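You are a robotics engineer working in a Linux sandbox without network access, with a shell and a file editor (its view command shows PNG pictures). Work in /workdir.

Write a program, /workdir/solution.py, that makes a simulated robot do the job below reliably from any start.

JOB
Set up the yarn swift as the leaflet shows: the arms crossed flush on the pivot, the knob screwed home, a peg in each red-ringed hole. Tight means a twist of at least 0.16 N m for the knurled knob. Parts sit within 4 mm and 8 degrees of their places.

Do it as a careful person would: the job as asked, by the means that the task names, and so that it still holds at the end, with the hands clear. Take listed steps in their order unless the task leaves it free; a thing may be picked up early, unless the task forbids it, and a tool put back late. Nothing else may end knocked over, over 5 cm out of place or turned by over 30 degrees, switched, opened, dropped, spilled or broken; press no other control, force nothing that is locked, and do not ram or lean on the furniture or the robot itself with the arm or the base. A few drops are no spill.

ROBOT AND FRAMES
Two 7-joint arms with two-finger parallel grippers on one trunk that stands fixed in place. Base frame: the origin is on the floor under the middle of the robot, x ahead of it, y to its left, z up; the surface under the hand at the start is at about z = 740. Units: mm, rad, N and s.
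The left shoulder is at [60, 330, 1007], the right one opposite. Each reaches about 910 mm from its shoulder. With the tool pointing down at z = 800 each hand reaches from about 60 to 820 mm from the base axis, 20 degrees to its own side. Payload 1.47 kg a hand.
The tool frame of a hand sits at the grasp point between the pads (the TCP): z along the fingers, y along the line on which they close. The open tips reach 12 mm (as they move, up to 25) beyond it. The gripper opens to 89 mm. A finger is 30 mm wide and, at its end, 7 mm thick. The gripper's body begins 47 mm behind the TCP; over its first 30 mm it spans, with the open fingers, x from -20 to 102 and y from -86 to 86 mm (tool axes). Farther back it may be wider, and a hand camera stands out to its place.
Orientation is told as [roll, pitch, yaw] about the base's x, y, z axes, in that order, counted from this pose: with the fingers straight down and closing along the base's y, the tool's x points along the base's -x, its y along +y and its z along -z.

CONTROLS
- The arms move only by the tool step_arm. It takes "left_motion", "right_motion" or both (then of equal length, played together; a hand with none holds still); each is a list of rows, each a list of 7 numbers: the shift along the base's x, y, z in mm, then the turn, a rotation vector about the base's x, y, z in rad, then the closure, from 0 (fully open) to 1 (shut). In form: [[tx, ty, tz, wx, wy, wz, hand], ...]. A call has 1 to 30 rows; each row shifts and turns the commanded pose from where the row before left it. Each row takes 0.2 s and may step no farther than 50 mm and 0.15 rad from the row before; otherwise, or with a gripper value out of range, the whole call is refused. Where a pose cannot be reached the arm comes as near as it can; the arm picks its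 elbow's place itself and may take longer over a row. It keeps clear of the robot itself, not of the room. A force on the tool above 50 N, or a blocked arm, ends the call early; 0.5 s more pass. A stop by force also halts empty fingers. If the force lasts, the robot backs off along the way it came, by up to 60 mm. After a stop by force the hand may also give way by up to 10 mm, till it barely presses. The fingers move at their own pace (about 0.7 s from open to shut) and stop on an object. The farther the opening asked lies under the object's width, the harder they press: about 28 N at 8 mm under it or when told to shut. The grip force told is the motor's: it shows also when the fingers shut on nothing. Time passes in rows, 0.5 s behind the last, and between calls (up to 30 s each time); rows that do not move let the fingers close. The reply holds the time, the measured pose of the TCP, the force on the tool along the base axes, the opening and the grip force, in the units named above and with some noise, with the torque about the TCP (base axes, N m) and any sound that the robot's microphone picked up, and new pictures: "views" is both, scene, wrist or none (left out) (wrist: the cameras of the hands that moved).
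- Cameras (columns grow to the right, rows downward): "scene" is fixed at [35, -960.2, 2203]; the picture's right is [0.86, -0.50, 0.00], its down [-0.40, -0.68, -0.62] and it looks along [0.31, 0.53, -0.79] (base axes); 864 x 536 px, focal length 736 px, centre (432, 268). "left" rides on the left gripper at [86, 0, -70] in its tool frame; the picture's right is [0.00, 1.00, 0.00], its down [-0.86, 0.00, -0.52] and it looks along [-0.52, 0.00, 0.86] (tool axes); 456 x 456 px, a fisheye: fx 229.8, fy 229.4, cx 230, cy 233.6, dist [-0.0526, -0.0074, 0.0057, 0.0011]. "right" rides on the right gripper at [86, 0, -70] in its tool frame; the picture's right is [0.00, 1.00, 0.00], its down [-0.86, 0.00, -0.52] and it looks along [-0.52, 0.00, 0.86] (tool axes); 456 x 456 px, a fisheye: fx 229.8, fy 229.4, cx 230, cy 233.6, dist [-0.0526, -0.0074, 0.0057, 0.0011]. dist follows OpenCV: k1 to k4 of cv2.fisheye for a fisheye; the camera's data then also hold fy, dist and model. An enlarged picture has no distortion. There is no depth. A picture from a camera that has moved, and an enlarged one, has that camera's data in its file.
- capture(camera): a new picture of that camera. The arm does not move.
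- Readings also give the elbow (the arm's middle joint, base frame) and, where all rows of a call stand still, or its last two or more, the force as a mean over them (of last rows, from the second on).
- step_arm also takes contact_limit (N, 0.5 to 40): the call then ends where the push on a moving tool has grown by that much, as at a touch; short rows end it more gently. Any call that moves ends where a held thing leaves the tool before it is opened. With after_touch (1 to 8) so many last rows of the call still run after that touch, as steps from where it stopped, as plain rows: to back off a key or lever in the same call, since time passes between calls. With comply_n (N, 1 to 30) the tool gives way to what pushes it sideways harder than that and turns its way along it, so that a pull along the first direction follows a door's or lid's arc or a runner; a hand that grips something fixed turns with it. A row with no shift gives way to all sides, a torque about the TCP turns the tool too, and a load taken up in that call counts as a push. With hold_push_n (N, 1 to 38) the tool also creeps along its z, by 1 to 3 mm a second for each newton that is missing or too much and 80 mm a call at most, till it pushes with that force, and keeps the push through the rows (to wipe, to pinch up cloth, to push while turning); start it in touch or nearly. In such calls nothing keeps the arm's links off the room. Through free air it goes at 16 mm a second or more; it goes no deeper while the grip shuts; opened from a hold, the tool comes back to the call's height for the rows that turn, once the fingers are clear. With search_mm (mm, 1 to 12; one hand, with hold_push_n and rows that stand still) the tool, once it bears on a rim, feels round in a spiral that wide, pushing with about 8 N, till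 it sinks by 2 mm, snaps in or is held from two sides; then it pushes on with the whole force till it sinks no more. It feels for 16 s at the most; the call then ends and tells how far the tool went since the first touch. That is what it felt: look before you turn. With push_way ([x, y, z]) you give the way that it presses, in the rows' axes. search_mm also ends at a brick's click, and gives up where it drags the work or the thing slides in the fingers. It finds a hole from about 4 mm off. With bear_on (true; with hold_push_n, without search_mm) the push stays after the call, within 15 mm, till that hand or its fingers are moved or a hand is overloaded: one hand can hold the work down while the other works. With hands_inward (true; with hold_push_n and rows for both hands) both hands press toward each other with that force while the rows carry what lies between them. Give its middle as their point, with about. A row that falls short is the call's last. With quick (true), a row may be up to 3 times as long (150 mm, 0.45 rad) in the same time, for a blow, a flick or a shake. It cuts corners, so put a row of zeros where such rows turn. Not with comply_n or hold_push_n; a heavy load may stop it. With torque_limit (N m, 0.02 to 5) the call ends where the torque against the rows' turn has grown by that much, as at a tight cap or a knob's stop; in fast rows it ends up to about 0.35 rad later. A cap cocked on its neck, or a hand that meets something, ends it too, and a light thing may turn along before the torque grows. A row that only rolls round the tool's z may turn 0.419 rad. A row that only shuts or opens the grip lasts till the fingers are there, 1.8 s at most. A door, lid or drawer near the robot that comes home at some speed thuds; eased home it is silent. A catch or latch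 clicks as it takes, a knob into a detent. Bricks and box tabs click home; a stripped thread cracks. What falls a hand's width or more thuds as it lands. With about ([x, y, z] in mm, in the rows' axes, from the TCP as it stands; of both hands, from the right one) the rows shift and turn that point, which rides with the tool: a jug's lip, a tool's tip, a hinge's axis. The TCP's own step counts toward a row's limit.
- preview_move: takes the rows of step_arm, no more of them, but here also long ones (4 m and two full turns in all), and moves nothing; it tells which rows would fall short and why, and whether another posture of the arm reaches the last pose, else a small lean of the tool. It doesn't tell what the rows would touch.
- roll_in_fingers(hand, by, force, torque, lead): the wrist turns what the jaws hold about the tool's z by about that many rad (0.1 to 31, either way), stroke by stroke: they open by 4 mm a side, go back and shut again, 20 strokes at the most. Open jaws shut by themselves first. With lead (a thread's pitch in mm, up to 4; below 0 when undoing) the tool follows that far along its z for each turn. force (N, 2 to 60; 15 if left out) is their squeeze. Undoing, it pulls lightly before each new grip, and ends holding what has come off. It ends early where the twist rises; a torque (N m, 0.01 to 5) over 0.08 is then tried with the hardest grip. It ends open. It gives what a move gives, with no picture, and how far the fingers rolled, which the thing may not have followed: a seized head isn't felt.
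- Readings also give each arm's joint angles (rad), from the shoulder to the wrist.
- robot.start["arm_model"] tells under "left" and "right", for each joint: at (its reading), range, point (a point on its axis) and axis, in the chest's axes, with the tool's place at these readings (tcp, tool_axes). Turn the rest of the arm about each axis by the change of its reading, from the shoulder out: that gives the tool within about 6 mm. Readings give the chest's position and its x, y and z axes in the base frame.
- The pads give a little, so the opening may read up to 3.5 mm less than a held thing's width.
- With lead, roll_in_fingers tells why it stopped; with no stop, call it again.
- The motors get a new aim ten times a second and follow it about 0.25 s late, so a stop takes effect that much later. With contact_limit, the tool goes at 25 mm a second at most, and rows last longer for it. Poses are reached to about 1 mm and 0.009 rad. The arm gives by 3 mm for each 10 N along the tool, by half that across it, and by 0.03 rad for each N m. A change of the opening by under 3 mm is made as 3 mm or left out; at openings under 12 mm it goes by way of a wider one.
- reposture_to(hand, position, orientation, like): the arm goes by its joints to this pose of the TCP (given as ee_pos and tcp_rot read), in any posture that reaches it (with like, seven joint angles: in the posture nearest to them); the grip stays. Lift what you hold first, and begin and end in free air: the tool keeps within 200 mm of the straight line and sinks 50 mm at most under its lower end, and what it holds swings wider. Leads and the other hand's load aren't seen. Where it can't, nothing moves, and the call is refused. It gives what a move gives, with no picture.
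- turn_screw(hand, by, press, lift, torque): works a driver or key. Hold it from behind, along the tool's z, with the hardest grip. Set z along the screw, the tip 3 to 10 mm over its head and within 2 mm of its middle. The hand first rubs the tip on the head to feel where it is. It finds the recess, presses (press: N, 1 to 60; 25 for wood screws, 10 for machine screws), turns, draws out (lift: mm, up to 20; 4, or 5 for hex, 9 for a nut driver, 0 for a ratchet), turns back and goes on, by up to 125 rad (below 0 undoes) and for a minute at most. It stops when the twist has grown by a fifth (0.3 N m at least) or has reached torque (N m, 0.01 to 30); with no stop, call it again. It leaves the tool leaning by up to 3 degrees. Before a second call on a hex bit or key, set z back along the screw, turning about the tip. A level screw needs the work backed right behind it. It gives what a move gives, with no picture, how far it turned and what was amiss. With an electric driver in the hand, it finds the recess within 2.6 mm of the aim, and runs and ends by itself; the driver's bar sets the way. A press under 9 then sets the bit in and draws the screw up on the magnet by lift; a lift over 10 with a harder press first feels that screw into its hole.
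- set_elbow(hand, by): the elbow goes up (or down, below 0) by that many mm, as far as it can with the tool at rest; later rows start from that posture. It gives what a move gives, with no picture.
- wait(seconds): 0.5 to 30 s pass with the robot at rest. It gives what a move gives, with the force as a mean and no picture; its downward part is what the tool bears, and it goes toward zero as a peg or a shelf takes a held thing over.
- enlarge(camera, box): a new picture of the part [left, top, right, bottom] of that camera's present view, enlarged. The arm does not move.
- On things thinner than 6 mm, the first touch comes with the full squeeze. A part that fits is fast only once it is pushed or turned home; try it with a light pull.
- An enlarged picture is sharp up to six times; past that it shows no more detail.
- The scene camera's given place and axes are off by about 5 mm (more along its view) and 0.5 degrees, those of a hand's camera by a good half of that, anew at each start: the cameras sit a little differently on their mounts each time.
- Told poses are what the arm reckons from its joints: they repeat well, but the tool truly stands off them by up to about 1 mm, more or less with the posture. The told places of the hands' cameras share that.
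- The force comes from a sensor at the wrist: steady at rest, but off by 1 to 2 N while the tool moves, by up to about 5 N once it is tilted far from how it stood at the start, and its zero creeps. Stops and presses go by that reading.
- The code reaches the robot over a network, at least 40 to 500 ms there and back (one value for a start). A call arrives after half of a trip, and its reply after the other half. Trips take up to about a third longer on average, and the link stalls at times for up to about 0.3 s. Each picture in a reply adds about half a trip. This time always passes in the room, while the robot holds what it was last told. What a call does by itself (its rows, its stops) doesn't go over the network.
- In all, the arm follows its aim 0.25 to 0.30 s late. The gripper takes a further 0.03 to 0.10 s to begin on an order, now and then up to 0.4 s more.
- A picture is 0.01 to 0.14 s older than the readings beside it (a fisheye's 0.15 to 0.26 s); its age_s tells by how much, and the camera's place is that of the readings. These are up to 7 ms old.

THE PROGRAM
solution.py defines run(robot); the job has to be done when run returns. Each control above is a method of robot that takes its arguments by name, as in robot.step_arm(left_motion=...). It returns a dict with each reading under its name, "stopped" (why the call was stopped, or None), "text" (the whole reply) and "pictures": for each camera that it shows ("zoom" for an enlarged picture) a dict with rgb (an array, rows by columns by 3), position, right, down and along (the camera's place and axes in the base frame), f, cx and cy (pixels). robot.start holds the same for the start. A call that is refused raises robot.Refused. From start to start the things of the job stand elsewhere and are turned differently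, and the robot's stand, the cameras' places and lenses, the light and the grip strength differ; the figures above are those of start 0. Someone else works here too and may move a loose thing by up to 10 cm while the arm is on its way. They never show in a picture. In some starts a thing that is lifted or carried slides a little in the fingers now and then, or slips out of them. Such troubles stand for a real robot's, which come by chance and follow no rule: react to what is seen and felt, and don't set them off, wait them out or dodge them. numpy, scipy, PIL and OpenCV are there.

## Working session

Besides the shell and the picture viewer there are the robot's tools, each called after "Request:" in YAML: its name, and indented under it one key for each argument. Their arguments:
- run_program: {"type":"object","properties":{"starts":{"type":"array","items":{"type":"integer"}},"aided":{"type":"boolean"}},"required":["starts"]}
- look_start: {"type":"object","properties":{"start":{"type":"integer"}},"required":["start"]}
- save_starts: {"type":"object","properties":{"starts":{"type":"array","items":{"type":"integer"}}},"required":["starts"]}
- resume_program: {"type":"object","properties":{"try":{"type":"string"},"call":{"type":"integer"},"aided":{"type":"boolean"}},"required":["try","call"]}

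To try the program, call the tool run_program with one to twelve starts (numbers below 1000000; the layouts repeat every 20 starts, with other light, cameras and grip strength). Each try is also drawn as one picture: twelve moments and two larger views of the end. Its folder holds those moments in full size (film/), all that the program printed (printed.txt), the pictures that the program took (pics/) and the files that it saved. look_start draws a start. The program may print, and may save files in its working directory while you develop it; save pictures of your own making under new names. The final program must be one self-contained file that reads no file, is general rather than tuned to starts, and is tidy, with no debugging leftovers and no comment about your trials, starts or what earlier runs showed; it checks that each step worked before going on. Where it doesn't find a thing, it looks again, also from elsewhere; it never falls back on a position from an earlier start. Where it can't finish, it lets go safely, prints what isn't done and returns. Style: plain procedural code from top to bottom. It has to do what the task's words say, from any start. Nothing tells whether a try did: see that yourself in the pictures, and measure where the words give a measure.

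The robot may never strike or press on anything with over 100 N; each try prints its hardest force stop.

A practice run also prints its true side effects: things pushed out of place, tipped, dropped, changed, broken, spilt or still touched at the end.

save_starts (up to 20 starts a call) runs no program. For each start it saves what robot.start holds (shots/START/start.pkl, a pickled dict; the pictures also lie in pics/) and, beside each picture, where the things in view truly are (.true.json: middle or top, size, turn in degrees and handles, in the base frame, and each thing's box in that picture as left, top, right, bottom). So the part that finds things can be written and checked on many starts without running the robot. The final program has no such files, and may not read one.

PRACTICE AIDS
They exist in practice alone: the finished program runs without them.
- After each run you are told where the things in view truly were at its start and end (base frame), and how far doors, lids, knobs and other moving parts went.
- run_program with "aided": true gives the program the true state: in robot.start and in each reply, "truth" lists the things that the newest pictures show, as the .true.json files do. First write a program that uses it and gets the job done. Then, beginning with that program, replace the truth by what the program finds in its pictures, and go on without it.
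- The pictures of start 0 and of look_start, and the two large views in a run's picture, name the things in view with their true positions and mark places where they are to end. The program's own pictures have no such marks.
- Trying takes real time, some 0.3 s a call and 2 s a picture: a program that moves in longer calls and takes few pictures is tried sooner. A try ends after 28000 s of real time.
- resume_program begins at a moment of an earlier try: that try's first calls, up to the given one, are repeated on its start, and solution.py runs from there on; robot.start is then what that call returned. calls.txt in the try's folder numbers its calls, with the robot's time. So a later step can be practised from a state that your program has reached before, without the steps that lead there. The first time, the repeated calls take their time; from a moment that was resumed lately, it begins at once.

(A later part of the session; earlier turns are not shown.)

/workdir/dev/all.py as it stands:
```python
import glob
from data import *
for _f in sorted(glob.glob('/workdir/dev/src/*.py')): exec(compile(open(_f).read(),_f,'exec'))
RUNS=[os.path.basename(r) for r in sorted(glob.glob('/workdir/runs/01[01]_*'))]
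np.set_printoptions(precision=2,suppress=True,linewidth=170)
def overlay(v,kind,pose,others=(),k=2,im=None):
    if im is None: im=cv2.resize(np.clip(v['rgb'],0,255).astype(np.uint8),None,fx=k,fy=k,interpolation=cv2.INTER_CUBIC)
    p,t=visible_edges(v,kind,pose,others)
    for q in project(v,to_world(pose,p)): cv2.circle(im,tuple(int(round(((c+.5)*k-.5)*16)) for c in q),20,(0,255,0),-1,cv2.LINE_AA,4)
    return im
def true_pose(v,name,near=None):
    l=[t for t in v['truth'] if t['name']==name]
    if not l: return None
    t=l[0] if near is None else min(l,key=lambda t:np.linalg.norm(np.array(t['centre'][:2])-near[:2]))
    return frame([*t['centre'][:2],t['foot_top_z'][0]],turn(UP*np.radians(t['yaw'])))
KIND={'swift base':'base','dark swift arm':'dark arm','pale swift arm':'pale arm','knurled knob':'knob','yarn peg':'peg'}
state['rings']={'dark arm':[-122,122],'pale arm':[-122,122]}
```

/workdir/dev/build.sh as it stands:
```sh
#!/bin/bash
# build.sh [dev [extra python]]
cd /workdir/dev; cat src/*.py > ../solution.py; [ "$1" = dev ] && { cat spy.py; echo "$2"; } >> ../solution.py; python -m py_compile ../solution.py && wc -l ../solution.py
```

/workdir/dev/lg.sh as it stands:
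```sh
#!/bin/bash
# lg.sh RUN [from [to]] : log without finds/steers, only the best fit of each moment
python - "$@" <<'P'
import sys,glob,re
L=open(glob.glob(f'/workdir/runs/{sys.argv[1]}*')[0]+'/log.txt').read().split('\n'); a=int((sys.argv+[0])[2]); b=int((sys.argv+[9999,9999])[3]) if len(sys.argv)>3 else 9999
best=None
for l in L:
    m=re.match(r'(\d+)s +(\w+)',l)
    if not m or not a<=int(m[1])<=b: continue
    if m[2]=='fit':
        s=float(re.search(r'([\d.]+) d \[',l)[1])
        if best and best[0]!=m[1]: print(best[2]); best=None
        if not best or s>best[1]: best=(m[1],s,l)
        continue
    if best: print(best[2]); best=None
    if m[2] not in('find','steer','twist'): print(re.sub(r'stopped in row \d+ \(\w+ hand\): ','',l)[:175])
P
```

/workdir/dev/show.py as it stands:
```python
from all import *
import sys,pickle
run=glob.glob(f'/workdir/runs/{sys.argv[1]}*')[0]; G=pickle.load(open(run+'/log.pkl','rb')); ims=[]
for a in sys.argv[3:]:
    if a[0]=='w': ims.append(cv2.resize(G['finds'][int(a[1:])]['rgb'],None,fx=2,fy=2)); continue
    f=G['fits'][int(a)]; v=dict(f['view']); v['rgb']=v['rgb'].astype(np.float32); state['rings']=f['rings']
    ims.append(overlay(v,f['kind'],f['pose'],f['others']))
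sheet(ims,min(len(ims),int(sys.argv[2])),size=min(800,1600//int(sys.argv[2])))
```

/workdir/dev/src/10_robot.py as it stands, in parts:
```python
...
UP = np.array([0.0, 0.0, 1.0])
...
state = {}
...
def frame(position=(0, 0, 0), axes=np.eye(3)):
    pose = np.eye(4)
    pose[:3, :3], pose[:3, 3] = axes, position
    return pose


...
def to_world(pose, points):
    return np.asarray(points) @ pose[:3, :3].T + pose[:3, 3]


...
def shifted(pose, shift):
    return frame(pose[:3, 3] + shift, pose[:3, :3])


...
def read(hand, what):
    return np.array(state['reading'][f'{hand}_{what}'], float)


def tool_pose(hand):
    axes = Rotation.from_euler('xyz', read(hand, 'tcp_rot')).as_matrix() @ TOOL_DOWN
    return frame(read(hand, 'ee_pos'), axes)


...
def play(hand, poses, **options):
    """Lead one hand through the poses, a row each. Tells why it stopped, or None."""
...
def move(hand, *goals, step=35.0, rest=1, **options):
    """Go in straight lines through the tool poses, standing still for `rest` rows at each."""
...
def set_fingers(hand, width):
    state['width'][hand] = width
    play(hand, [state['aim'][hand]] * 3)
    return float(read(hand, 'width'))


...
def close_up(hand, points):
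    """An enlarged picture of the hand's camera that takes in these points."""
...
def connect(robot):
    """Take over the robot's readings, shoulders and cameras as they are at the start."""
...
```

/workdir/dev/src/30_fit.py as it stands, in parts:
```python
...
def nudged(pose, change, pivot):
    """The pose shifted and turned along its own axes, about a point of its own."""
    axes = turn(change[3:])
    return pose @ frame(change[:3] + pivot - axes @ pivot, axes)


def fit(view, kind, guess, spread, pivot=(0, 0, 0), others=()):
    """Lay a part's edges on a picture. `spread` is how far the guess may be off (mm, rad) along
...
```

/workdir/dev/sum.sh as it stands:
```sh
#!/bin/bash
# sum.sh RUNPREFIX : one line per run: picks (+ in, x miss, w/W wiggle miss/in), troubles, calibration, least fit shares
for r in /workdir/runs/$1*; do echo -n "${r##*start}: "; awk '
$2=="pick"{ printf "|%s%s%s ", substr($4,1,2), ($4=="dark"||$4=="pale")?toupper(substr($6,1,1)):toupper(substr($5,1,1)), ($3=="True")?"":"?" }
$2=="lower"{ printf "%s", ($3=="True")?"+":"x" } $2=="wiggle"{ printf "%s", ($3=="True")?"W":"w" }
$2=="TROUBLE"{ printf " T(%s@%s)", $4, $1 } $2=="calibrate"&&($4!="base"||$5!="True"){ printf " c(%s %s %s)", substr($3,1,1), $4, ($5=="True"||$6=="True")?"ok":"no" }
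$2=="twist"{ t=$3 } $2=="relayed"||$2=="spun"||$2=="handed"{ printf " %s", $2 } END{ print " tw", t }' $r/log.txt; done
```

Request:
run_program:
  starts: [114,101,102,103,104,105,106,107,108,109,110,111]

```text
start 114: the program ran to its end; ended at 643 s after 351 calls; force stops 0; side effects: none; picture: runs/037_start114/film.png
truly, at the start (base frame, mm): swift base middle [641.0, -174.0, 781.0], turned 118.0 degrees; dark swift arm middle [583.0, 0.0, 749.0], turned -9.0 degrees; pale swift arm middle [557.0, 148.0, 749.0], turned -1.0 degrees; yarn peg middle [563.0, -397.0, 800.0], turned -74.0 degrees; yarn peg middle [613.0, -383.0, 800.0], turned -74.0 degrees; yarn peg middle [663.0, -369.0, 800.0], turned -74.0 degrees; yarn peg middle [713.0, -354.0, 800.0], turned -74.0 degrees; knurled knob middle [780.0, -394.0, 751.0], turned 0.0 degrees; knob nut middle [458.0, 288.0, 752.0], turned -90.0 degrees; knob nut middle [458.0, 350.0, 752.0], turned -90.0 degrees; basket hoop middle [618.0, 330.0, 747.0], turned 0.0 degrees; peg holder middle [638.0, -376.0, 750.0], turned -74.0 degrees
truly, at the end (base frame, mm): swift base middle [641.0, -174.0, 781.0], turned 118.0 degrees; dark swift arm middle [641.0, -174.0, 799.0], turned 42.0 degrees; pale swift arm middle [641.0, -174.0, 799.0], turned -47.0 degrees; yarn peg middle [551.0, -257.0, 848.0], turned 99.0 degrees; yarn peg middle [559.0, -84.0, 848.0], turned 20.0 degrees; yarn peg middle [723.0, -264.0, 848.0], turned 31.0 degrees; yarn peg middle [731.0, -92.0, 848.0], turned -59.0 degrees; knurled knob middle [641.0, -174.0, 820.0], turned -107.0 degrees; felt carrot middle [463.0, 669.0, 798.0], turned -90.0 degrees; felt carrot middle [463.0, 725.0, 798.0], turned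 -90.0 degrees; basket handle middle [463.0, 510.0, 757.0], turned -90.0 degrees; carrot holder middle [463.0, 725.0, 750.0], turned -90.0 degrees; yellow picket middle [562.0, 724.0, 791.0], turned -90.0 degrees
Trouble: no hand can bring the knob to its place.
Trouble: the peg does not sit right.
The yarn swift is set up.

start 101: the program ran to its end; ended at 655 s after 353 calls; force stops 0; side effects: none; picture: runs/037_start101/film.png
truly, at the start (base frame, mm): swift base middle [606.0, -17.0, 781.0], turned 157.0 degrees; dark swift arm middle [631.0, 196.0, 749.0], turned 0.0 degrees; pale swift arm middle [699.0, 297.0, 749.0], turned 6.0 degrees; yarn peg middle [471.0, -220.0, 800.0], turned -91.0 degrees; yarn peg middle [523.0, -221.0, 800.0], turned -91.0 degrees; yarn peg middle [575.0, -221.0, 800.0], turned -91.0 degrees; yarn peg middle [627.0, -222.0, 800.0], turned -91.0 degrees; knurled knob middle [711.0, -271.0, 751.0], turned 47.0 degrees; peg holder middle [549.0, -221.0, 750.0], turned -91.0 degrees; knob nut middle [508.0, 388.0, 752.0], turned -90.0 degrees; knob nut middle [508.0, 450.0, 752.0], turned -90.0 degrees
truly, at the end (base frame, mm): swift base middle [606.0, -18.0, 781.0], turned 157.0 degrees; dark swift arm middle [607.0, -18.0, 799.0], turned 41.0 degrees; pale swift arm middle [607.0, -18.0, 799.0], turned -49.0 degrees; yarn peg middle [699.0, 62.0, 848.0], turned -85.0 degrees; yarn peg middle [514.0, -97.0, 848.0], turned 176.0 degrees; yarn peg middle [687.0, -109.0, 848.0], turned 8.0 degrees; yarn peg middle [527.0, 74.0, 848.0], turned -60.0 degrees; knurled knob middle [606.0, -18.0, 820.0], turned 64.0 degrees; felt carrot middle [513.0, 769.0, 798.0], turned -90.0 degrees; basket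 handle middle [513.0, 610.0, 757.0], turned -90.0 degrees; felt carrot middle [513.0, 825.0, 798.0], turned -90.0 degrees; knob nut middle [508.0, 450.0, 752.0], turned -90.0 degrees
Trouble: the pale arm slipped out of the fingers.
Trouble: the peg does not sit right.
The yarn swift is set up.

start 102: the program ran to its end; ended at 452 s after 231 calls; force stops 0; side effects: none; picture: runs/037_start102/film.png
truly, at the start (base frame, mm): swift base middle [461.0, -2.0, 781.0], turned 8.0 degrees; dark swift arm middle [530.0, 259.0, 749.0], turned -176.0 degrees; pale swift arm middle [497.0, 163.0, 749.0], turned 11.0 degrees; yarn peg middle [314.0, -159.0, 800.0], turned -125.0 degrees; yarn peg middle [356.0, -189.0, 800.0], turned -125.0 degrees; yarn peg middle [399.0, -219.0, 800.0], turned -125.0 degrees; yarn peg middle [441.0, -249.0, 800.0], turned -125.0 degrees; knurled knob middle [645.0, -211.0, 751.0], turned -24.0 degrees; peg holder middle [377.0, -204.0, 750.0], turned -125.0 degrees; knob nut middle [358.0, 438.0, 752.0], turned -90.0 degrees; basket hoop middle [518.0, 480.0, 747.0], turned 0.0 degrees; leaflet middle [827.0, -12.0, 873.0], turned -89.0 degrees; knob nut middle [358.0, 500.0, 752.0], turned -90.0 degrees
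truly, at the end (base frame, mm): swift base middle [460.0, -2.0, 781.0], turned 8.0 degrees; dark swift arm middle [460.0, -2.0, 799.0], turned 173.0 degrees; pale swift arm middle [461.0, -2.0, 799.0], turned 83.0 degrees; yarn peg middle [446.0, -124.0, 848.0], turned -173.0 degrees; yarn peg middle [339.0, 12.0, 848.0], turned -18.0 degrees; yarn peg middle [581.0, -17.0, 848.0], turned -16.0 degrees; yarn peg middle [475.0, 119.0, 848.0], turned -128.0 degrees; knurled knob middle [460.0, -2.0, 820.0], turned -20.0 degrees; basket handle middle [363.0, 660.0, 757.0], turned -90.0 degrees; felt carrot middle [363.0, 819.0, 798.0], turned -90.0 degrees; felt carrot middle [363.0, 875.0, 798.0], turned -90.0 degrees; basket base middle [513.0, 685.0, 816.0], turned -90.0 degrees; carrot holder middle [363.0, 875.0, 750.0], turned -90.0 degrees; yellow picket middle [462.0, 874.0, 791.0], turned -90.0 degrees; basket hoop middle [518.0, 480.0, 747.0], turned 0.0 degrees
The yarn swift is set up.

start 103: the program ran to its end; ended at 528 s after 271 calls; force stops 0; side effects: none; picture: runs/037_start103/film.png
truly, at the start (base frame, mm): swift base middle [337.0, 72.0, 781.0], turned 126.0 degrees; dark swift arm middle [471.0, 244.0, 749.0], turned -2.0 degrees; pale swift arm middle [473.0, 342.0, 749.0], turned -9.0 degrees; yarn peg middle [343.0, -200.0, 800.0], turned -79.0 degrees; yarn peg middle [394.0, -190.0, 800.0], turned -79.0 degrees; yarn peg middle [445.0, -180.0, 800.0], turned -79.0 degrees; yarn peg middle [497.0, -170.0, 800.0], turned -79.0 degrees; knurled knob middle [583.0, -85.0, 751.0], turned -77.0 degrees; peg holder middle [420.0, -185.0, 750.0], turned -79.0 degrees; knob nut middle [358.0, 438.0, 752.0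], turned -90.0 degrees; basket hoop middle [518.0, 480.0, 747.0], turned 0.0 degrees; knob nut middle [358.0, 500.0, 752.0], turned -90.0 degrees; leaflet middle [747.0, -21.0, 873.0], turned -87.0 degrees
truly, at the end (base frame, mm): swift base middle [337.0, 71.0, 781.0], turned 126.0 degrees; dark swift arm middle [337.0, 72.0, 799.0], turned 40.0 degrees; pale swift arm middle [337.0, 72.0, 799.0], turned -50.0 degrees; yarn peg middle [415.0, -21.0, 848.0], turned -107.0 degrees; yarn peg middle [244.0, -7.0, 848.0], turned 23.0 degrees; yarn peg middle [430.0, 151.0, 848.0], turned 29.0 degrees; yarn peg middle [259.0, 166.0, 848.0], turned -83.0 degrees; knurled knob middle [337.0, 71.0, 820.0], turned -74.0 degrees; basket handle middle [363.0, 660.0, 757.0], turned -90.0 degrees; knob nut middle [358.0, 500.0, 752.0], turned -90.0 degrees; felt carrot middle [363.0, 819.0, 798.0], turned -90.0 degrees; knob nut middle [358.0, 438.0, 752.0], turned -90.0 degrees; felt carrot middle [363.0, 875.0, 798.0], turned -90.0 degrees; basket base middle [513.0, 685.0, 816.0], turned -90.0 degrees; carrot holder middle [363.0, 875.0, 750.0], turned -90.0 degrees; yellow picket middle [462.0, 874.0, 791.0], turned -90.0 degrees
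The yarn swift is set up.

start 104: the program ran to its end; ended at 607 s after 289 calls; force stops 0; side effects: none; picture: runs/037_start104/film.png
truly, at the start (base frame, mm): swift base middle [475.0, -150.0, 781.0], turned -53.0 degrees; dark swift arm middle [505.0, 112.0, 749.0], turned 4.0 degrees; pale swift arm middle [561.0, 213.0, 749.0], turned -4.0 degrees; yarn peg middle [316.0, -364.0, 800.0], turned -91.0 degrees; yarn peg middle [368.0, -364.0, 800.0], turned -91.0 degrees; yarn peg middle [420.0, -365.0, 800.0], turned -91.0 degrees; yarn peg middle [472.0, -365.0, 800.0], turned -91.0 degrees; knurled knob middle [562.0, -322.0, 751.0], turned 92.0 degrees; peg holder middle [394.0, -364.0, 750.0], turned -91.0 degrees; knob nut middle [358.0, 338.0, 752.0], turned -90.0 degrees
truly, at the end (base frame, mm): swift base middle [475.0, -150.0, 781.0], turned -53.0 degrees; dark swift arm middle [475.0, -150.0, 799.0], turned -130.0 degrees; pale swift arm middle [475.0, -150.0, 799.0], turned -40.0 degrees; yarn peg middle [397.0, -244.0, 848.0], turned -99.0 degrees; yarn peg middle [569.0, -228.0, 848.0], turned -62.0 degrees; yarn peg middle [382.0, -72.0, 848.0], turned 16.0 degrees; yarn peg middle [553.0, -56.0, 848.0], turned -161.0 degrees; knurled knob middle [475.0, -150.0, 820.0], turned 91.0 degrees; felt carrot middle [363.0, 719.0, 798.0], turned -90.0 degrees; felt carrot middle [363.0, 775.0, 798.0], turned -90.0 degrees; basket handle middle [363.0, 560.0, 757.0], turned -90.0 degrees; carrot holder middle [363.0, 775.0, 750.0], turned -90.0 degrees; yellow picket middle [462.0, 774.0, 791.0], turned -90.0 degrees; knob nut middle [358.0, 400.0, 752.0], turned -90.0 degrees; basket base middle [513.0,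 585.0, 816.0], turned -90.0 degrees; yellow picket middle [506.0, 774.0, 791.0], turned -90.0 degrees
Trouble: the pale arm slipped out of the fingers.
The yarn swift is set up.

start 105: the program ran to its end; ended at 706 s after 390 calls; force stops 0; side effects: none; picture: runs/037_start105/film.png
truly, at the start (base frame, mm): swift base middle [638.0, 85.0, 781.0], turned 37.0 degrees; dark swift arm middle [530.0, 289.0, 749.0], turned -5.0 degrees; pale swift arm middle [589.0, 392.0, 749.0], turned 0.0 degrees; yarn peg middle [465.0, -207.0, 800.0], turned -83.0 degrees; yarn peg middle [517.0, -201.0, 800.0], turned -83.0 degrees; yarn peg middle [568.0, -194.0, 800.0], turned -83.0 degrees; yarn peg middle [620.0, -188.0, 800.0], turned -83.0 degrees; knurled knob middle [376.0, -98.0, 751.0], turned -51.0 degrees; peg holder middle [543.0, -198.0, 750.0], turned -83.0 degrees; knob nut middle [408.0, 488.0, 752.0], turned -90.0 degrees
truly, at the end (base frame, mm): swift base middle [639.0, 85.0, 781.0], turned 37.0 degrees; dark swift arm middle [638.0, 85.0, 799.0], turned 48.0 degrees; pale swift arm middle [638.0, 85.0, 799.0], turned -41.0 degrees; yarn peg middle [720.0, 176.0, 848.0], turned -52.0 degrees; yarn peg middle [546.0, 165.0, 848.0], turned -9.0 degrees; yarn peg middle [730.0, 5.0, 848.0], turned -29.0 degrees; yarn peg middle [558.0, -6.0, 848.0], turned -172.0 degrees; knurled knob middle [639.0, 85.0, 820.0], turned 17.0 degrees; knob nut middle [408.0, 550.0, 752.0], turned -90.0 degrees; basket handle middle [413.0, 710.0, 757.0], turned -90.0 degrees; knob nut middle [408.0, 488.0, 752.0], turned -90.0 degrees; felt carrot middle [413.0, 869.0, 798.0], turned -90.0 degrees; felt carrot middle [413.0, 925.0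, 798.0], turned -90.0 degrees
Trouble: the dark arm slipped out of the fingers.
Trouble: the peg does not sit right.
The yarn swift is set up.

start 106: the program ran to its end; ended at 514 s after 264 calls; force stops 0; side effects: none; picture: runs/037_start106/film.png
truly, at the start (base frame, mm): swift base middle [596.0, 72.0, 781.0], turned 162.0 degrees; dark swift arm middle [655.0, 244.0, 749.0], turned -8.0 degrees; pale swift arm middle [740.0, 385.0, 749.0], turned 174.0 degrees; yarn peg middle [499.0, -137.0, 800.0], turned -81.0 degrees; yarn peg middle [550.0, -129.0, 800.0], turned -81.0 degrees; yarn peg middle [602.0, -121.0, 800.0], turned -81.0 degrees; yarn peg middle [653.0, -113.0, 800.0], turned -81.0 degrees; knurled knob middle [758.0, -197.0, 751.0], turned 5.0 degrees; knob nut middle [508.0, 488.0, 752.0], turned -90.0 degrees; knob nut middle [508.0, 550.0, 752.0], turned -90.0 degrees; basket hoop middle [668.0, 530.0, 747.0], turned 0.0 degrees
truly, at the end (base frame, mm): swift base middle [596.0, 72.0, 781.0], turned 162.0 degrees; dark swift arm middle [596.0, 72.0, 799.0], turned -47.0 degrees; pale swift arm middle [596.0, 72.0, 799.0], turned -136.0 degrees; yarn peg middle [684.0, 157.0, 848.0], turned -126.0 degrees; yarn peg middle [513.0, 161.0, 848.0], turned -37.0 degrees; yarn peg middle [509.0, -13.0, 848.0], turned -147.0 degrees; yarn peg middle [680.0, -17.0, 848.0], turned -80.0 degrees; knurled knob middle [596.0, 72.0, 820.0], turned 31.0 degrees; knob nut middle [508.0, 550.0, 752.0], turned -90.0 degrees; basket handle middle [513.0, 710.0, 757.0], turned -90.0 degrees; knob nut middle [508.0, 488.0, 752.0], turned -90.0 degrees
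The yarn swift is set up.

start 107: the program ran to its end; ended at 669 s after 372 calls; force stops 0; side effects: none; picture: runs/037_start107/film.png
truly, at the start (base frame, mm): swift base middle [646.0, -89.0, 781.0], turned -30.0 degrees; dark swift arm middle [572.0, 131.0, 749.0], turned 1.0 degrees; pale swift arm middle [553.0, 211.0, 749.0], turned 4.0 degrees; yarn peg middle [464.0, -275.0, 800.0], turned -102.0 degrees; yarn peg middle [515.0, -286.0, 800.0], turned -102.0 degrees; yarn peg middle [566.0, -297.0, 800.0], turned -102.0 degrees; yarn peg middle [616.0, -308.0, 800.0], turned -102.0 degrees; knurled knob middle [698.0, -281.0, 751.0], turned 80.0 degrees; knob nut middle [458.0, 338.0, 752.0], turned -90.0 degrees; peg holder middle [540.0, -291.0, 750.0], turned -102.0 degrees; knob nut middle [458.0, 400.0, 752.0], turned -90.0 degrees; basket hoop middle [618.0, 380.0, 747.0], turned 0.0 degrees
truly, at the end (base frame, mm): swift base middle [629.0, -2.0, 781.0], turned -33.0 degrees; dark swift arm middle [629.0, -2.0, 799.0], turned 45.0 degrees; pale swift arm middle [629.0, -2.0, 799.0], turned -46.0 degrees; yarn peg middle [715.0, 84.0, 848.0], turned -132.0 degrees; yarn peg middle [713.0, -90.0, 848.0], turned -148.0 degrees; yarn peg middle [544.0, 85.0, 848.0], turned -58.0 degrees; yarn peg middle [542.0, -88.0, 848.0], turned 81.0 degrees; knurled knob middle [629.0, -2.0, 820.0], turned 135.0 degrees; felt carrot middle [463.0, 719.0, 798.0], turned -90.0 degrees; felt carrot middle [463.0, 775.0, 798.0], turned -90.0 degrees; basket handle middle [463.0, 560.0, 757.0], turned -90.0 degrees; carrot holder middle [463.0, 775.0, 750.0], turned -90.0 degrees; knob nut middle [458.0, 400.0, 752.0], turned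 -90.0 degrees; yellow picket middle [562.0, 774.0, 791.0], turned -90.0 degrees
Trouble: the dark arm slipped out of the fingers.
Trouble: the peg slipped out of the fingers.
620s relayed peg True
The yarn swift is set up.

start 108: the program ran to its end; ended at 465 s after 257 calls; force stops 0; side effects: none; picture: runs/037_start108/film.png
truly, at the start (base frame, mm): swift base middle [449.0, -82.0, 781.0], turned -59.0 degrees; dark swift arm middle [462.0, 193.0, 749.0], turned 1.0 degrees; pale swift arm middle [521.0, 281.0, 749.0], turned 6.0 degrees; yarn peg middle [359.0, -309.0, 800.0], turned -81.0 degrees; yarn peg middle [411.0, -301.0, 800.0], turned -81.0 degrees; yarn peg middle [462.0, -293.0, 800.0], turned -81.0 degrees; yarn peg middle [513.0, -285.0, 800.0], turned -81.0 degrees; knurled knob middle [604.0, -105.0, 751.0], turned -163.0 degrees; peg holder middle [436.0, -297.0, 750.0], turned -81.0 degrees; knob nut middle [358.0, 388.0, 752.0], turned -90.0 degrees
truly, at the end (base frame, mm): swift base middle [449.0, -82.0, 781.0], turned -59.0 degrees; dark swift arm middle [449.0, -82.0, 799.0], turned 44.0 degrees; pale swift arm middle [449.0, -82.0, 799.0], turned -45.0 degrees; yarn peg middle [361.0, -167.0, 848.0], turned -124.0 degrees; yarn peg middle [535.0, -169.0, 848.0], turned -77.0 degrees; yarn peg middle [364.0, 5.0, 848.0], turned -57.0 degrees; yarn peg middle [537.0, 3.0, 848.0], turned -146.0 degrees; knurled knob middle [449.0, -82.0, 820.0], turned -134.0 degrees; felt carrot middle [363.0, 769.0, 798.0], turned -90.0 degrees; basket handle middle [363.0, 610.0, 757.0], turned -90.0 degrees; felt carrot middle [363.0, 825.0, 798.0], turned -90.0 degrees; knob nut middle [358.0, 450.0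, 752.0], turned -90.0 degrees; carrot holder middle [363.0, 825.0, 750.0], turned -90.0 degrees; yellow picket middle [462.0, 824.0, 791.0], turned -90.0 degrees; basket base middle [513.0, 635.0, 816.0], turned -90.0 degrees; yellow picket middle [506.0, 824.0, 791.0], turned -90.0 degrees
The yarn swift is set up.

start 109: the program ran to its end; ended at 471 s after 253 calls; force stops 0; side effects: none; picture: runs/037_start109/film.png
truly, at the start (base frame, mm): swift base middle [541.0, -70.0, 781.0], turned -153.0 degrees; dark swift arm middle [480.0, 116.0, 749.0], turned -5.0 degrees; pale swift arm middle [644.0, 290.0, 749.0], turned 1.0 degrees; yarn peg middle [429.0, -281.0, 800.0], turned -81.0 degrees; yarn peg middle [480.0, -273.0, 800.0], turned -81.0 degrees; yarn peg middle [532.0, -265.0, 800.0], turned -81.0 degrees; yarn peg middle [583.0, -258.0, 800.0], turned -81.0 degrees; knurled knob middle [348.0, -174.0, 751.0], turned 86.0 degrees; peg holder middle [506.0, -269.0, 750.0], turned -81.0 degrees; knob nut middle [358.0, 388.0, 752.0], turned -90.0 degrees; basket hoop middle [518.0, 430.0, 747.0], turned 0.0 degrees; leaflet middle [818.0, -88.0, 873.0], turned -89.0 degrees; knob nut middle [358.0, 450.0, 752.0], turned -90.0 degrees
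truly, at the end (base frame, mm): swift base middle [541.0, -70.0, 781.0], turned -153.0 degrees; dark swift arm middle [541.0, -70.0, 799.0], turned 42.0 degrees; pale swift arm middle [542.0, -71.0, 799.0], turned -48.0 degrees; yarn peg middle [631.0, 12.0, 848.0], turned -80.0 degrees; yarn peg middle [452.0, -153.0, 848.0], turned -148.0 degrees; yarn peg middle [624.0, -161.0, 848.0], turned -125.0 degrees; yarn peg middle [460.0, 19.0, 848.0], turned -14.0 degrees; knurled knob middle [541.0, -70.0, 820.0], turned -133.0 degrees; felt carrot middle [363.0, 769.0, 798.0], turned -90.0 degrees; basket handle middle [363.0, 610.0, 757.0], turned -90.0 degrees; felt carrot middle [363.0, 825.0, 798.0], turned -90.0 degrees; knob nut middle [358.0, 450.0, 752.0], turned -90.0 degrees; carrot holder middle [363.0, 825.0, 750.0], turned -90.0 degrees; knob nut middle [358.0, 388.0, 752.0], turned -90.0 degrees; yellow picket middle [462.0, 824.0, 791.0], turned -90.0 degrees; basket base middle [513.0, 635.0, 816.0], turned -90.0 degrees
The yarn swift is set up.

start 110: the program ran to its end; ended at 506 s after 275 calls; force stops 0; side effects: none; picture: runs/037_start110/film.png
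truly, at the start (base frame, mm): swift base middle [595.0, 38.0, 781.0], turned -128.0 degrees; dark swift arm middle [592.0, 251.0, 749.0], turned -3.0 degrees; pale swift arm middle [567.0, 337.0, 749.0], turned -171.0 degrees; yarn peg middle [515.0, -154.0, 800.0], turned -91.0 degrees; yarn peg middle [567.0, -154.0, 800.0], turned -91.0 degrees; yarn peg middle [619.0, -155.0, 800.0], turned -91.0 degrees; yarn peg middle [671.0, -155.0, 800.0], turned -91.0 degrees; knurled knob middle [750.0, -189.0, 751.0], turned -126.0 degrees; peg holder middle [593.0, -154.0, 750.0], turned -91.0 degrees; knob nut middle [458.0, 438.0, 752.0], turned -90.0 degrees; knob nut middle [458.0, 500.0, 752.0], turned -90.0 degrees
truly, at the end (base frame, mm): swift base middle [595.0, 38.0, 781.0], turned -128.0 degrees; dark swift arm middle [595.0, 38.0, 799.0], turned 45.0 degrees; pale swift arm middle [595.0, 38.0, 799.0], turned 137.0 degrees; yarn peg middle [682.0, 125.0, 848.0], turned -147.0 degrees; yarn peg middle [507.0, 122.0, 848.0], turned -58.0 degrees; yarn peg middle [510.0, -48.0, 848.0], turned -148.0 degrees; yarn peg middle [684.0, -45.0, 848.0], turned -30.0 degrees; knurled knob middle [595.0, 38.0, 820.0], turned -117.0 degrees; basket handle middle [463.0, 660.0, 757.0], turned -90.0 degrees; knob nut middle [458.0, 500.0, 752.0], turned -90.0 degrees; felt carrot middle [463.0, 819.0, 798.0], turned -90.0 degrees; knob nut middle [458.0, 438.0, 752.0], turned -90.0 degrees; felt carrot middle [463.0, 875.0, 798.0], turned -90.0 degrees
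Trouble: the pale arm slipped out of the fingers.
The yarn swift is set up.

start 111: the program ran to its end; ended at 459 s after 247 calls; force stops 0; side effects: none; picture: runs/037_start111/film.png
truly, at the start (base frame, mm): swift base middle [578.0, 55.0, 781.0], turned 64.0 degrees; dark swift arm middle [514.0, 208.0, 749.0], turned -4.0 degrees; pale swift arm middle [670.0, 379.0, 749.0], turned 162.0 degrees; yarn peg middle [483.0, -97.0, 800.0], turned -90.0 degrees; yarn peg middle [535.0, -97.0, 800.0], turned -90.0 degrees; yarn peg middle [587.0, -97.0, 800.0], turned -90.0 degrees; yarn peg middle [639.0, -97.0, 800.0], turned -90.0 degrees; knurled knob middle [656.0, -171.0, 751.0], turned -16.0 degrees; peg holder middle [561.0, -97.0, 750.0], turned -90.0 degrees; knob nut middle [408.0, 488.0, 752.0], turned -90.0 degrees; knob nut middle [408.0, 550.0, 752.0], turned -90.0 degrees
truly, at the end (base frame, mm): swift base middle [578.0, 55.0, 781.0], turned 64.0 degrees; dark swift arm middle [578.0, 55.0, 799.0], turned 38.0 degrees; pale swift arm middle [578.0, 55.0, 799.0], turned 129.0 degrees; yarn peg middle [674.0, 130.0, 848.0], turned -154.0 degrees; yarn peg middle [501.0, 150.0, 848.0], turned -56.0 degrees; yarn peg middle [482.0, -20.0, 848.0], turned -143.0 degrees; yarn peg middle [655.0, -39.0, 848.0], turned -87.0 degrees; knurled knob middle [578.0, 55.0, 820.0], turned -32.0 degrees; knob nut middle [408.0, 550.0, 752.0], turned -90.0 degrees; basket handle middle [413.0, 710.0, 757.0], turned -90.0 degrees; knob nut middle [408.0, 488.0, 752.0], turned -90.0 degrees; felt carrot middle [413.0, 869.0, 798.0], turned -90.0 degrees; felt carrot middle [413.0, 925.0, 798.0], turned -90.0 degrees
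The yarn swift is set up.
```

```bash
cd /workdir/dev; ./sum.sh 037; for s in 114 101 105; do grep -B7 -A3 "sits peg False" ../runs/037_start$s/log.txt | cut -c1-150; echo; done; ./lg.sh 037_start114 130 220 | cut -c1-220
```

```text
101: |daL + T(go@130s)|paL +|knR +|peL +|peR +|peR +|peR + T(mount@558s)|peR + tw 0.24
102: |daL xW|paR +|knR +|peR +|peR +|peR +|peR + tw 0.21
103: |daR xW|paL xwxwxwxW|knL x+|peR +|peR +|peR +|peR + tw 0.27
104: |daL xW T(go@168s)|paL xW|knR +|peR +|peR +|peR +|peR + tw 0.25
105:  T(go@99s)|daL +|paL +|knL +|peL +|peL +|peL + T(mount@579s)|peR +|peR + tw 0.24
106: |daL +|paL +|knR +|peL +|peL +|peR +|peR + tw 0.25
107:  c(r base no) c(r dark ok) c(l base no) c(l dark ok)|daR  T(go@108s)|daR +|paL +|knR +|peL +|peR  T(go@481s)|peR +|peR +|peR + relayed|peR + tw 0.21
108: |daR +|paL xW|knR x+|peR +|peR +|peR +|peR + tw 0.25
109: |daR +|paL +|knL +|peL +|peR +|peR +|peR + tw 0.25
110: |daL +|paL  T(go@120s)|paL xW|knR +|peL +|peR +|peR +|peR + tw 0.24
111: |daL +|paL xW|knR +|peL +|peL +|peL +|peR + tw 0.29
114: |daR xwxw+|paR + relayed T(mount@210s)|knR +|peR +|peR +|peR +|peR + T(mount@551s)|peR + tw 0.24
537s pick True peg right lean (0, 0) w 21.6 F 19.8 twist -0.13
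540s  fit 58 peg held 0.87 d [0.14, -0.28, -1.5] [-0.05, 0.17, 0.0] at [547.65, -252.74, 827.46]
540s  fit 59 dark arm  0.91 d [0.35, -0.02, 0.57] [-0.35, 0.07, -0.25] at [640.67, -173.92, 790.43]
543s  steer [-0.07, 0.31, -0.21]
547s  stop right stopped in row 16 (right hand): the force on the tool changed by as mu [554.8, -259.8, 905.0]
547s  lower True at [0.36, 0.37, -2.41] F [0.1, -0.5, 1.2]
551s  fit 60 peg  0.88 d [6.29, 1.12, 1.06] [-5.31, 3.85, 0.0] at [559.93, -264.46, 796.58]
551s sits peg False
551s TROUBLE in mount the peg does not sit right [554.5, -260.0, 959.8]
590s  find cross 0 views to 39 [(0.78, 638, -170)]
590s  find peg 7 views to 39 [(0.54, 674, 760), (0.46, 677, 712)]

537s pick True peg right lean (0, 0) w 21.4 F 28.1 twist 0.03
540s  fit 111 peg held 0.85 d [0.84, 0.05, -0.52] [-0.04, 0.05, 0.0] at [503.28, -82.33, 829.1]
540s  fit 112 dark arm  0.91 d [-1.01, -0.81, -0.44] [-0.71, 0.13, 0.5] at [605.66, -17.61, 789.28]
550s  steer [-0.63, -0.22, 0.14]
554s  stop right stopped in row 15 (right hand): the force on the tool changed by as mu [509.7, -93.6, 902.8]
554s  lower True at [-0.47, -0.63, -2.16] F [-0.1, 0.8, 1.2]
558s  fit 113 peg  0.88 d [-6.86, 1.38, 0.16] [-5.62, -5.36, 0.0] at [514.05, -97.76, 795.89]
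558s sits peg False
558s TROUBLE in mount the peg does not sit right [509.2, -93.1, 957.7]
598s  find cross 0 views to 39 [(0.81, 608, -14)]
598s  find peg 7 views to 39 [(0.63, 719, 850), (0.61, 725, 808)]

560s  fit 127 peg held 0.91 d [0.3, 0.25, 0.01] [-0.01, 0.1, 0.0] at [705.49, 4.46, 828.16]
560s  fit 128 pale arm  0.94 d [0.29, -0.03, 1.07] [0.04, 0.1, -0.01] at [639.79, 84.13, 790.85]
571s  steer [-0.68, -0.69, 0.58]
575s  stop left stopped in row 16 (left hand): the force on the tool changed by as muc [722.6, -1.1, 903.6]
575s  lower True at [0.57, -0.26, -2.01] F [0.1, 0.4, 2.2]
579s  fit 129 peg  0.23 d [4.62, 4.2, 0.11] [-1.1, 0.88, 0.0] at [722.16, -1.38, 795.13]
579s  fit 130 peg  0.8 d [2.81, 2.59, 0.97] [-4.23, 4.62, 0.0] at [727.03, -1.59, 796.7]
579s sits peg False
579s TROUBLE in mount the peg does not sit right [722.1, -0.8, 958.8]
614s  find cross 0 views to 39 [(0.84, 641, 85)]
614s  find peg 7 views to 39 [(0.99, 620, -185), (0.9, 713, -2)]

138s  stop right the force on the tool changed by as mu [611.7, -202.8, 822.0]
138s  lower False at [0.0, 0.46, 4.76] F [-0.1, -0.2, -1.0]
145s  wiggle False at [0.2, 0.36, 3.46] F [-0.8, 0.3, 2.2]
148s  fit 9 dark arm held 0.96 d [0.07, 0.01, -2.12] [0.2, 1.41, 0.1] at [686.81, -220.12, 832.48]
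164s  stop right the force on the tool changed by as mu [611.2, -203.8, 819.3]
164s  lower True at [0.44, -0.19, -0.18] F [0.1, 0.0, 0.2]
167s  fit 11 dark arm  0.9 d [0.05, -0.69, 0.28] [-0.3, 0.5, 0.13] at [640.74, -174.37, 790.28]
167s sits dark arm True
172s  fit 12 pale arm  0.95 d [-2.89, 3.34, 0.44] [-0.01, -0.05, -1.13] at [557.13, 148.34, 740.44]
178s  grip right 32.1 [0.2, -0.3, 0.2] [0.45, 0.98, 0.56, 1.27, -0.54, 1.03, 1.1]
180s pick True pale arm right lean (0, 0) w 32.1 F 20.1 twist -0.83
184s  fit 13 pale arm held 0.9 d [-0.02, 0.25, -3.19] [-0.07, 5.08, 0.09] at [685.72, -126.47, 829.61]
185s  fit 15 pale arm held 0.88 d [0.06, 0.03, -1.14] [0.06, -0.77, -0.02] at [686.29, -127.48, 835.44]
206s  stop right the force on the tool changed by as mu [608.9, -142.4, 820.3]
206s  lower True at [-0.52, 0.37, -0.26] F [0.1, -0.3, 0.4]
210s  fit 17 pale arm  0.94 d [1.6, -0.43, -0.29] [0.02, 0.19, 0.12] at [640.78, -174.18, 789.71]
210s sits pale arm True
210s relayed knob False
210s TROUBLE in mount no hand can bring the knob to its place [609.5, -142.1, 875.5]
```

```bash
cd /workdir/dev; python show.py 037_start114 2 60 63; cp m.png m1.png; python show.py 037_start101 2 113 116;  python -c "
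import cv2,numpy as np
cv2.imwrite('m.png',cv2.resize(np.vstack([cv2.imread('m1.png'),cv2.imread('m.png')]),None,fx=.7,fy=.7))"; ./lg.sh 037_start114 551 | cut -c1-170; ./lg.sh 037_start101 558 | cut -c1-170
```

```text
551s  fit 60 peg  0.88 d [6.29, 1.12, 1.06] [-5.31, 3.85, 0.0] at [559.93, -264.46, 796.58]
551s sits peg False
551s TROUBLE in mount the peg does not sit right [554.5, -260.0, 959.8]
590s survey 13 [638.0, -170.0] [('peg', True, 554, -260, 795)]
602s  fit 61 peg  0.85 d [0.22, 0.09, 0.41] [-0.06, 0.07, -0.0] at [554.12, -259.99, 795.41]
602s examined peg True [554.12, -259.99, 795.42] up [-0.0, -0.0, 1.0]
604s  fit 67 peg  0.88 d [-0.63, -0.4, -0.18] [-0.01, 0.16, -0.0] at [553.26, -260.39, 795.24]
611s  grip right 21.6 [0.1, -0.3, 1.1] [-0.08, 0.18, 0.23, 2.01, -0.04, 0.97, -0.09]
612s pick True peg right lean (0, 0) w 21.6 F 20.1 twist 0.12
615s  fit 69 dark arm  0.91 d [-1.22, -1.69, 0.51] [-0.29, 0.12, -0.91] at [639.78, -173.51, 790.26]
623s  stop right the force on the tool changed by as mu [553.5, -260.1, 904.2]
623s  lower True at [-0.21, -0.22, -2.3] F [0.5, 0.0, 1.3]
627s  fit 70 peg  0.91 d [0.57, 4.39, 0.04] [0.09, -0.04, -0.0] at [550.77, -256.28, 795.04]
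627s sits peg True
558s  fit 113 peg  0.88 d [-6.86, 1.38, 0.16] [-5.62, -5.36, 0.0] at [514.05, -97.76, 795.89]
558s sits peg False
558s TROUBLE in mount the peg does not sit right [509.2, -93.1, 957.7]
598s survey 13 [608.0, -14.0] [('peg', True, 512, -98, 795)]
610s  fit 115 peg  0.86 d [-4.11, 0.33, 0.24] [0.22, 16.58, 0.0] at [513.88, -97.36, 794.78]
610s examined peg True [513.83, -97.38, 794.78] up [0.01, 0.0, 1.0]
612s  fit 120 peg  0.83 d [0.2, 0.17, -0.34] [0.07, 0.11, -0.0] at [513.88, -97.1, 794.44]
618s  grip right 21.4 [0.2, 0.8, 0.2] [0.24, 0.19, 0.24, 2.0, -0.06, 0.95, -0.01]
620s pick True peg right lean (0, 0) w 21.4 F 28.1 twist 0.05
623s  fit 122 dark arm  0.91 d [-4.34, 0.11, -0.35] [-0.59, 0.0, -0.7] at [605.76, -18.04, 789.66]
633s  stop right the force on the tool changed by as mu [514.4, -97.5, 902.4]
633s  lower True at [0.35, 0.4, -2.25] F [-0.1, 0.8, 1.3]
637s  fit 123 peg  0.89 d [0.44, 0.57, -0.47] [-0.45, 0.04, -0.0] at [513.74, -97.55, 794.53]
637s sits peg True
```

View /workdir/dev/m.png

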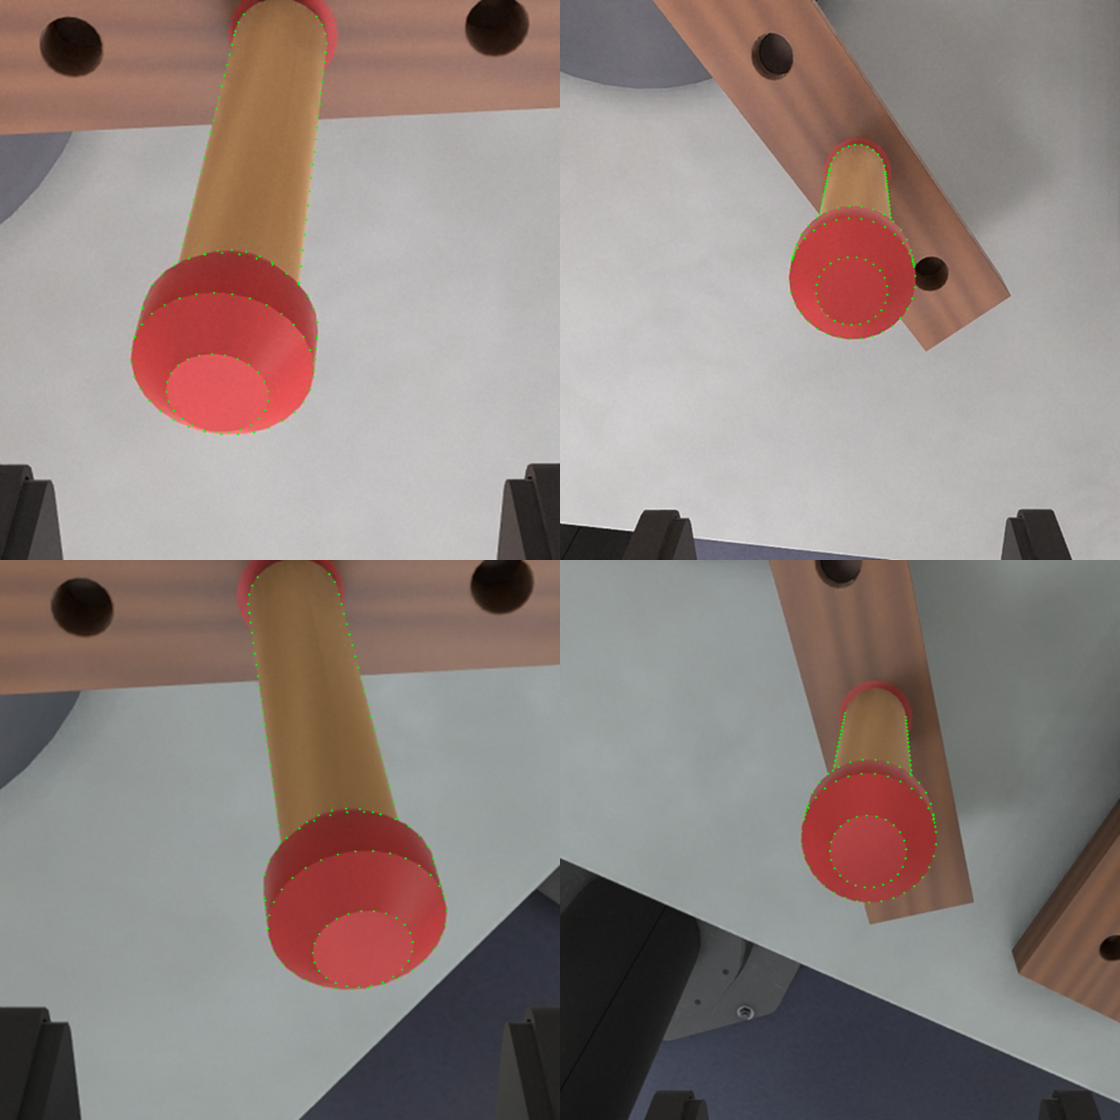

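```bash
cd /workdir/dev; cat > tpeg.py <<'E'
import sys,glob,re,numpy as np
for pre in sys.argv[1:]:
  for r in sorted(glob.glob(f'/workdir/runs/{pre}*')):
    try: L=open(r+'/log.txt').read().split('\n')
    except: continue
    out=[]
    for i,l in enumerate(L):
        if ' lower True' in l: low=l
        if 'sits peg' in l:
            m=re.search(r'([\d.]+) d (\[.*?\]) (\[.*?\])',L[i-1]); 
            if not m: continue
            a=np.linalg.norm(eval(m[3])); z=eval(re.search(r'at (\[.*?\])',low)[1])[2]; F=eval(re.search(r'F (\[.*?\])',low)[1])
            out.append(f'{a:.1f}' + (f'(z{z:.1f})' if a>1.5 else ''))
    print(r.split('/')[-1][4:],' '.join(out),end=' | ')
E
python tpeg.py 019 027 033 037; echo; grep -n "" ../runs/037_start114/calls.txt | awk -F: '$1>288 && $1<312' | cut -c1-200
```

```text
start24 0.2 0.2 0.2 0.2 | start25  | start26 0.3 0.6 0.2 0.2 | start27 0.3 0.3 0.0 0.3 | start28 0.2 0.0 0.2 0.2 | start30  | start31 0.2 0.5 0.4 0.2 0.4 | start32 0.4 0.1 0.3 0.2 0.3 | start34 0.4 0.3 0.0 0.3 | start37 0.2 0.3 0.4 0.2 | start38 0.5 0.4 0.3 0.4 | start39 0.5 0.1 0.1 0.1 1.1 0.6 0.0 0.0 3.8(z-2.3) 1.9(z-2.4) 0.4 0.0 0.2 1.3 0.7 0.1 0.3 1.0 1.8(z-2.0) 0.0 0.0 | start41 0.3 0.2 0.3 0.3 0.2 | start43 0.2 0.2 0.1 5.3(z-2.0) | start44  | start46 0.1 0.1 0.1 0.3 | start49 0.2 0.1 0.1 3.5(z-2.4) 0.2 | start51  | start52 0.2 0.2 0.2 0.3 1.4 | start53 0.4 0.1 0.1 0.2 1.5(z-2.2) | start55  | start57 0.0 0.2 0.3 0.1 | start58 0.0 0.1 0.2 0.2 | start59 0.2 0.0 0.0 2.1(z-2.4) | start1004  | start1005  | start1013 0.3 0.2 0.3 0.4 | start1016 0.3 0.2 0.4 0.2 | start1017 0.3 0.2 0.1 0.2 | start1035 0.4 0.4 0.3 0.0 | start1054  | start1057 0.2 0.3 0.2 0.3 0.9 0.2 | start1058 0.0 0.1 0.3 | start1063 0.2 0.3 0.1 0.2 | start1065 0.0 0.1 0.0 0.7 | start1085 0.5 0.4 0.5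 0.3 | start101 0.3 0.4 0.4 7.8(z-2.2) 0.5 | start102 0.1 0.3 0.4 0.1 | start103 0.2 0.5 0.5 0.2 | start104 0.3 0.3 0.3 1.8(z-1.8) | start105 0.2 0.0 6.3(z-2.0) 0.0 0.3 | start106 0.5 0.7 0.2 0.3 | start107 0.0 0.4 0.3 0.3 | start108 0.3 0.4 0.3 0.3 | start109 0.2 0.0 0.0 0.0 | start110 0.2 0.4 0.3 0.4 | start111 0.4 0.3 0.3 0.6 | start114 0.0 0.3 0.1 6.6(z-2.4) 0.1 | 
289:289 547.3 s step_arm
290:290 548.8 s step_arm
291:291 550.7 s step_arm
292:292 550.9 s enlarge
293:293 552.6 s step_arm
294:294 556.3 s step_arm
295:295 556.4 s capture
296:296 558.8 s step_arm
297:297 559.0 s capture
298:298 561.5 s step_arm
299:299 561.6 s capture
300:300 565.0 s step_arm
301:301 566.5 s set_elbow
302:302 568.4 s step_arm
303:303 568.5 s capture
304:304 570.1 s step_arm
305:305 570.3 s capture
306:306 571.9 s step_arm
307:307 572.0 s capture
308:308 573.6 s step_arm
309:309 573.9 s capture
310:310 575.4 s step_arm
311:311 575.6 s capture
```

```bash
cd /workdir/dev; cat > xrel.py <<'E'
import sys
print(f'VAR={sys.argv[1]!r}')
print('''
def _run(robot):
    connect(robot); h='right'; state['width'][h]=0; T=tool_pose(h); state['mounted']=[]
    if 'u' in VAR: move(h,shifted(T,UP*2.3),step=0.8,rest=2)
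    if 's' in VAR: set_fingers(h,25.5); play(h,[state['aim'][h]]*5)
    set_fingers(h,39); move(h,shifted(T,UP*55),step=12); out=[]
    pose=frame([*T[:2,3],795])
    for i in range(7):
        v=close_up(h,to_world(pose,[[x,y,z] for x in(-20,20) for y in(-20,20) for z in (20,110)]))
        p,s=max((fit(v,'peg',nudged(pose,np.array([0,0,0,a,b,0]),UP*13),[3,3,2,.04,.04,0],UP*60) for a,b in((0,0),(.08,0),(-.08,0),(0,.08),(0,-.08))),key=lambda o:o[1])
        out.append((round(s,2),*np.degrees(p[:2,2]).round(1).tolist()))
        robot.wait(seconds=[.5,.5,1,3,5,10,.5][i])
    print(VAR,out)
''')
E
./build.sh dev "$(python xrel.py n)"
```

```text
1795 ../solution.py
```

Request:
resume_program:
  try: "037_start114"
  call: 289

```text
start 114: the program ran to its end; ended at 580 s after 18 calls; force stops 0; side effects: none; picture: runs/038_start114/film.png
truly, at the start (base frame, mm): swift base middle [641.0, -174.0, 781.0], turned 118.0 degrees; dark swift arm middle [583.0, 0.0, 749.0], turned -9.0 degrees; pale swift arm middle [557.0, 148.0, 749.0], turned -1.0 degrees; yarn peg middle [563.0, -397.0, 800.0], turned -74.0 degrees; yarn peg middle [613.0, -383.0, 800.0], turned -74.0 degrees; yarn peg middle [663.0, -369.0, 800.0], turned -74.0 degrees; yarn peg middle [713.0, -354.0, 800.0], turned -74.0 degrees; knurled knob middle [780.0, -394.0, 751.0], turned 0.0 degrees; knob nut middle [458.0, 288.0, 752.0], turned -90.0 degrees; knob nut middle [458.0, 350.0, 752.0], turned -90.0 degrees; basket hoop middle [618.0, 330.0, 747.0], turned 0.0 degrees; peg holder middle [638.0, -376.0, 750.0], turned -74.0 degrees
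truly, at the end (base frame, mm): swift base middle [641.0, -174.0, 781.0], turned 118.0 degrees; dark swift arm middle [641.0, -174.0, 799.0], turned 45.0 degrees; pale swift arm middle [641.0, -175.0, 799.0], turned -45.0 degrees; yarn peg middle [554.0, -260.0, 848.0], turned -97.0 degrees; yarn peg middle [554.0, -89.0, 848.0], turned -62.0 degrees; yarn peg middle [727.0, -261.0, 848.0], turned -28.0 degrees; yarn peg middle [727.0, -88.0, 848.0], turned -80.0 degrees; knurled knob middle [641.0, -174.0, 820.0], turned -107.0 degrees; peg holder middle [638.0, -376.0, 750.0], turned -74.0 degrees; felt carrot middle [463.0, 669.0, 798.0], turned -90.0 degrees; felt carrot middle [463.0, 725.0, 798.0], turned -90.0 degrees; leaflet middle [893.0, -141.0, 873.0], turned -86.0 degrees; basket handle middle [463.0, 510.0, 757.0], turned -90.0 degrees; carrot holder middle [463.0, 725.0, 750.0], turned -90.0 degrees; yellow picket middle [562.0, 724.0, 791.0], turned -90.0 degrees
n [(0.89, 0.2, -0.3), (0.89, 0.1, -0.3), (0.88, 0.1, -0.3), (0.89, 0.1, -0.3), (0.89, 0.1, -0.3), (0.89, 0.1, -0.3), (0.89, 0.1, -0.3)]
```

```bash
cd /workdir/dev; sed -i "s/    set_fingers(h,39); move(h,shifted(T,UP\*55),step=12); out=\[\]/    out=[]\n    if 'w' in VAR: state['width'][h]=39\n    else: set_fingers(h,39); move(h,shifted(T,UP*55),step=12)/" xrel.py; ./build.sh dev "$(python xrel.py w)"
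```

```text
1797 ../solution.py
```

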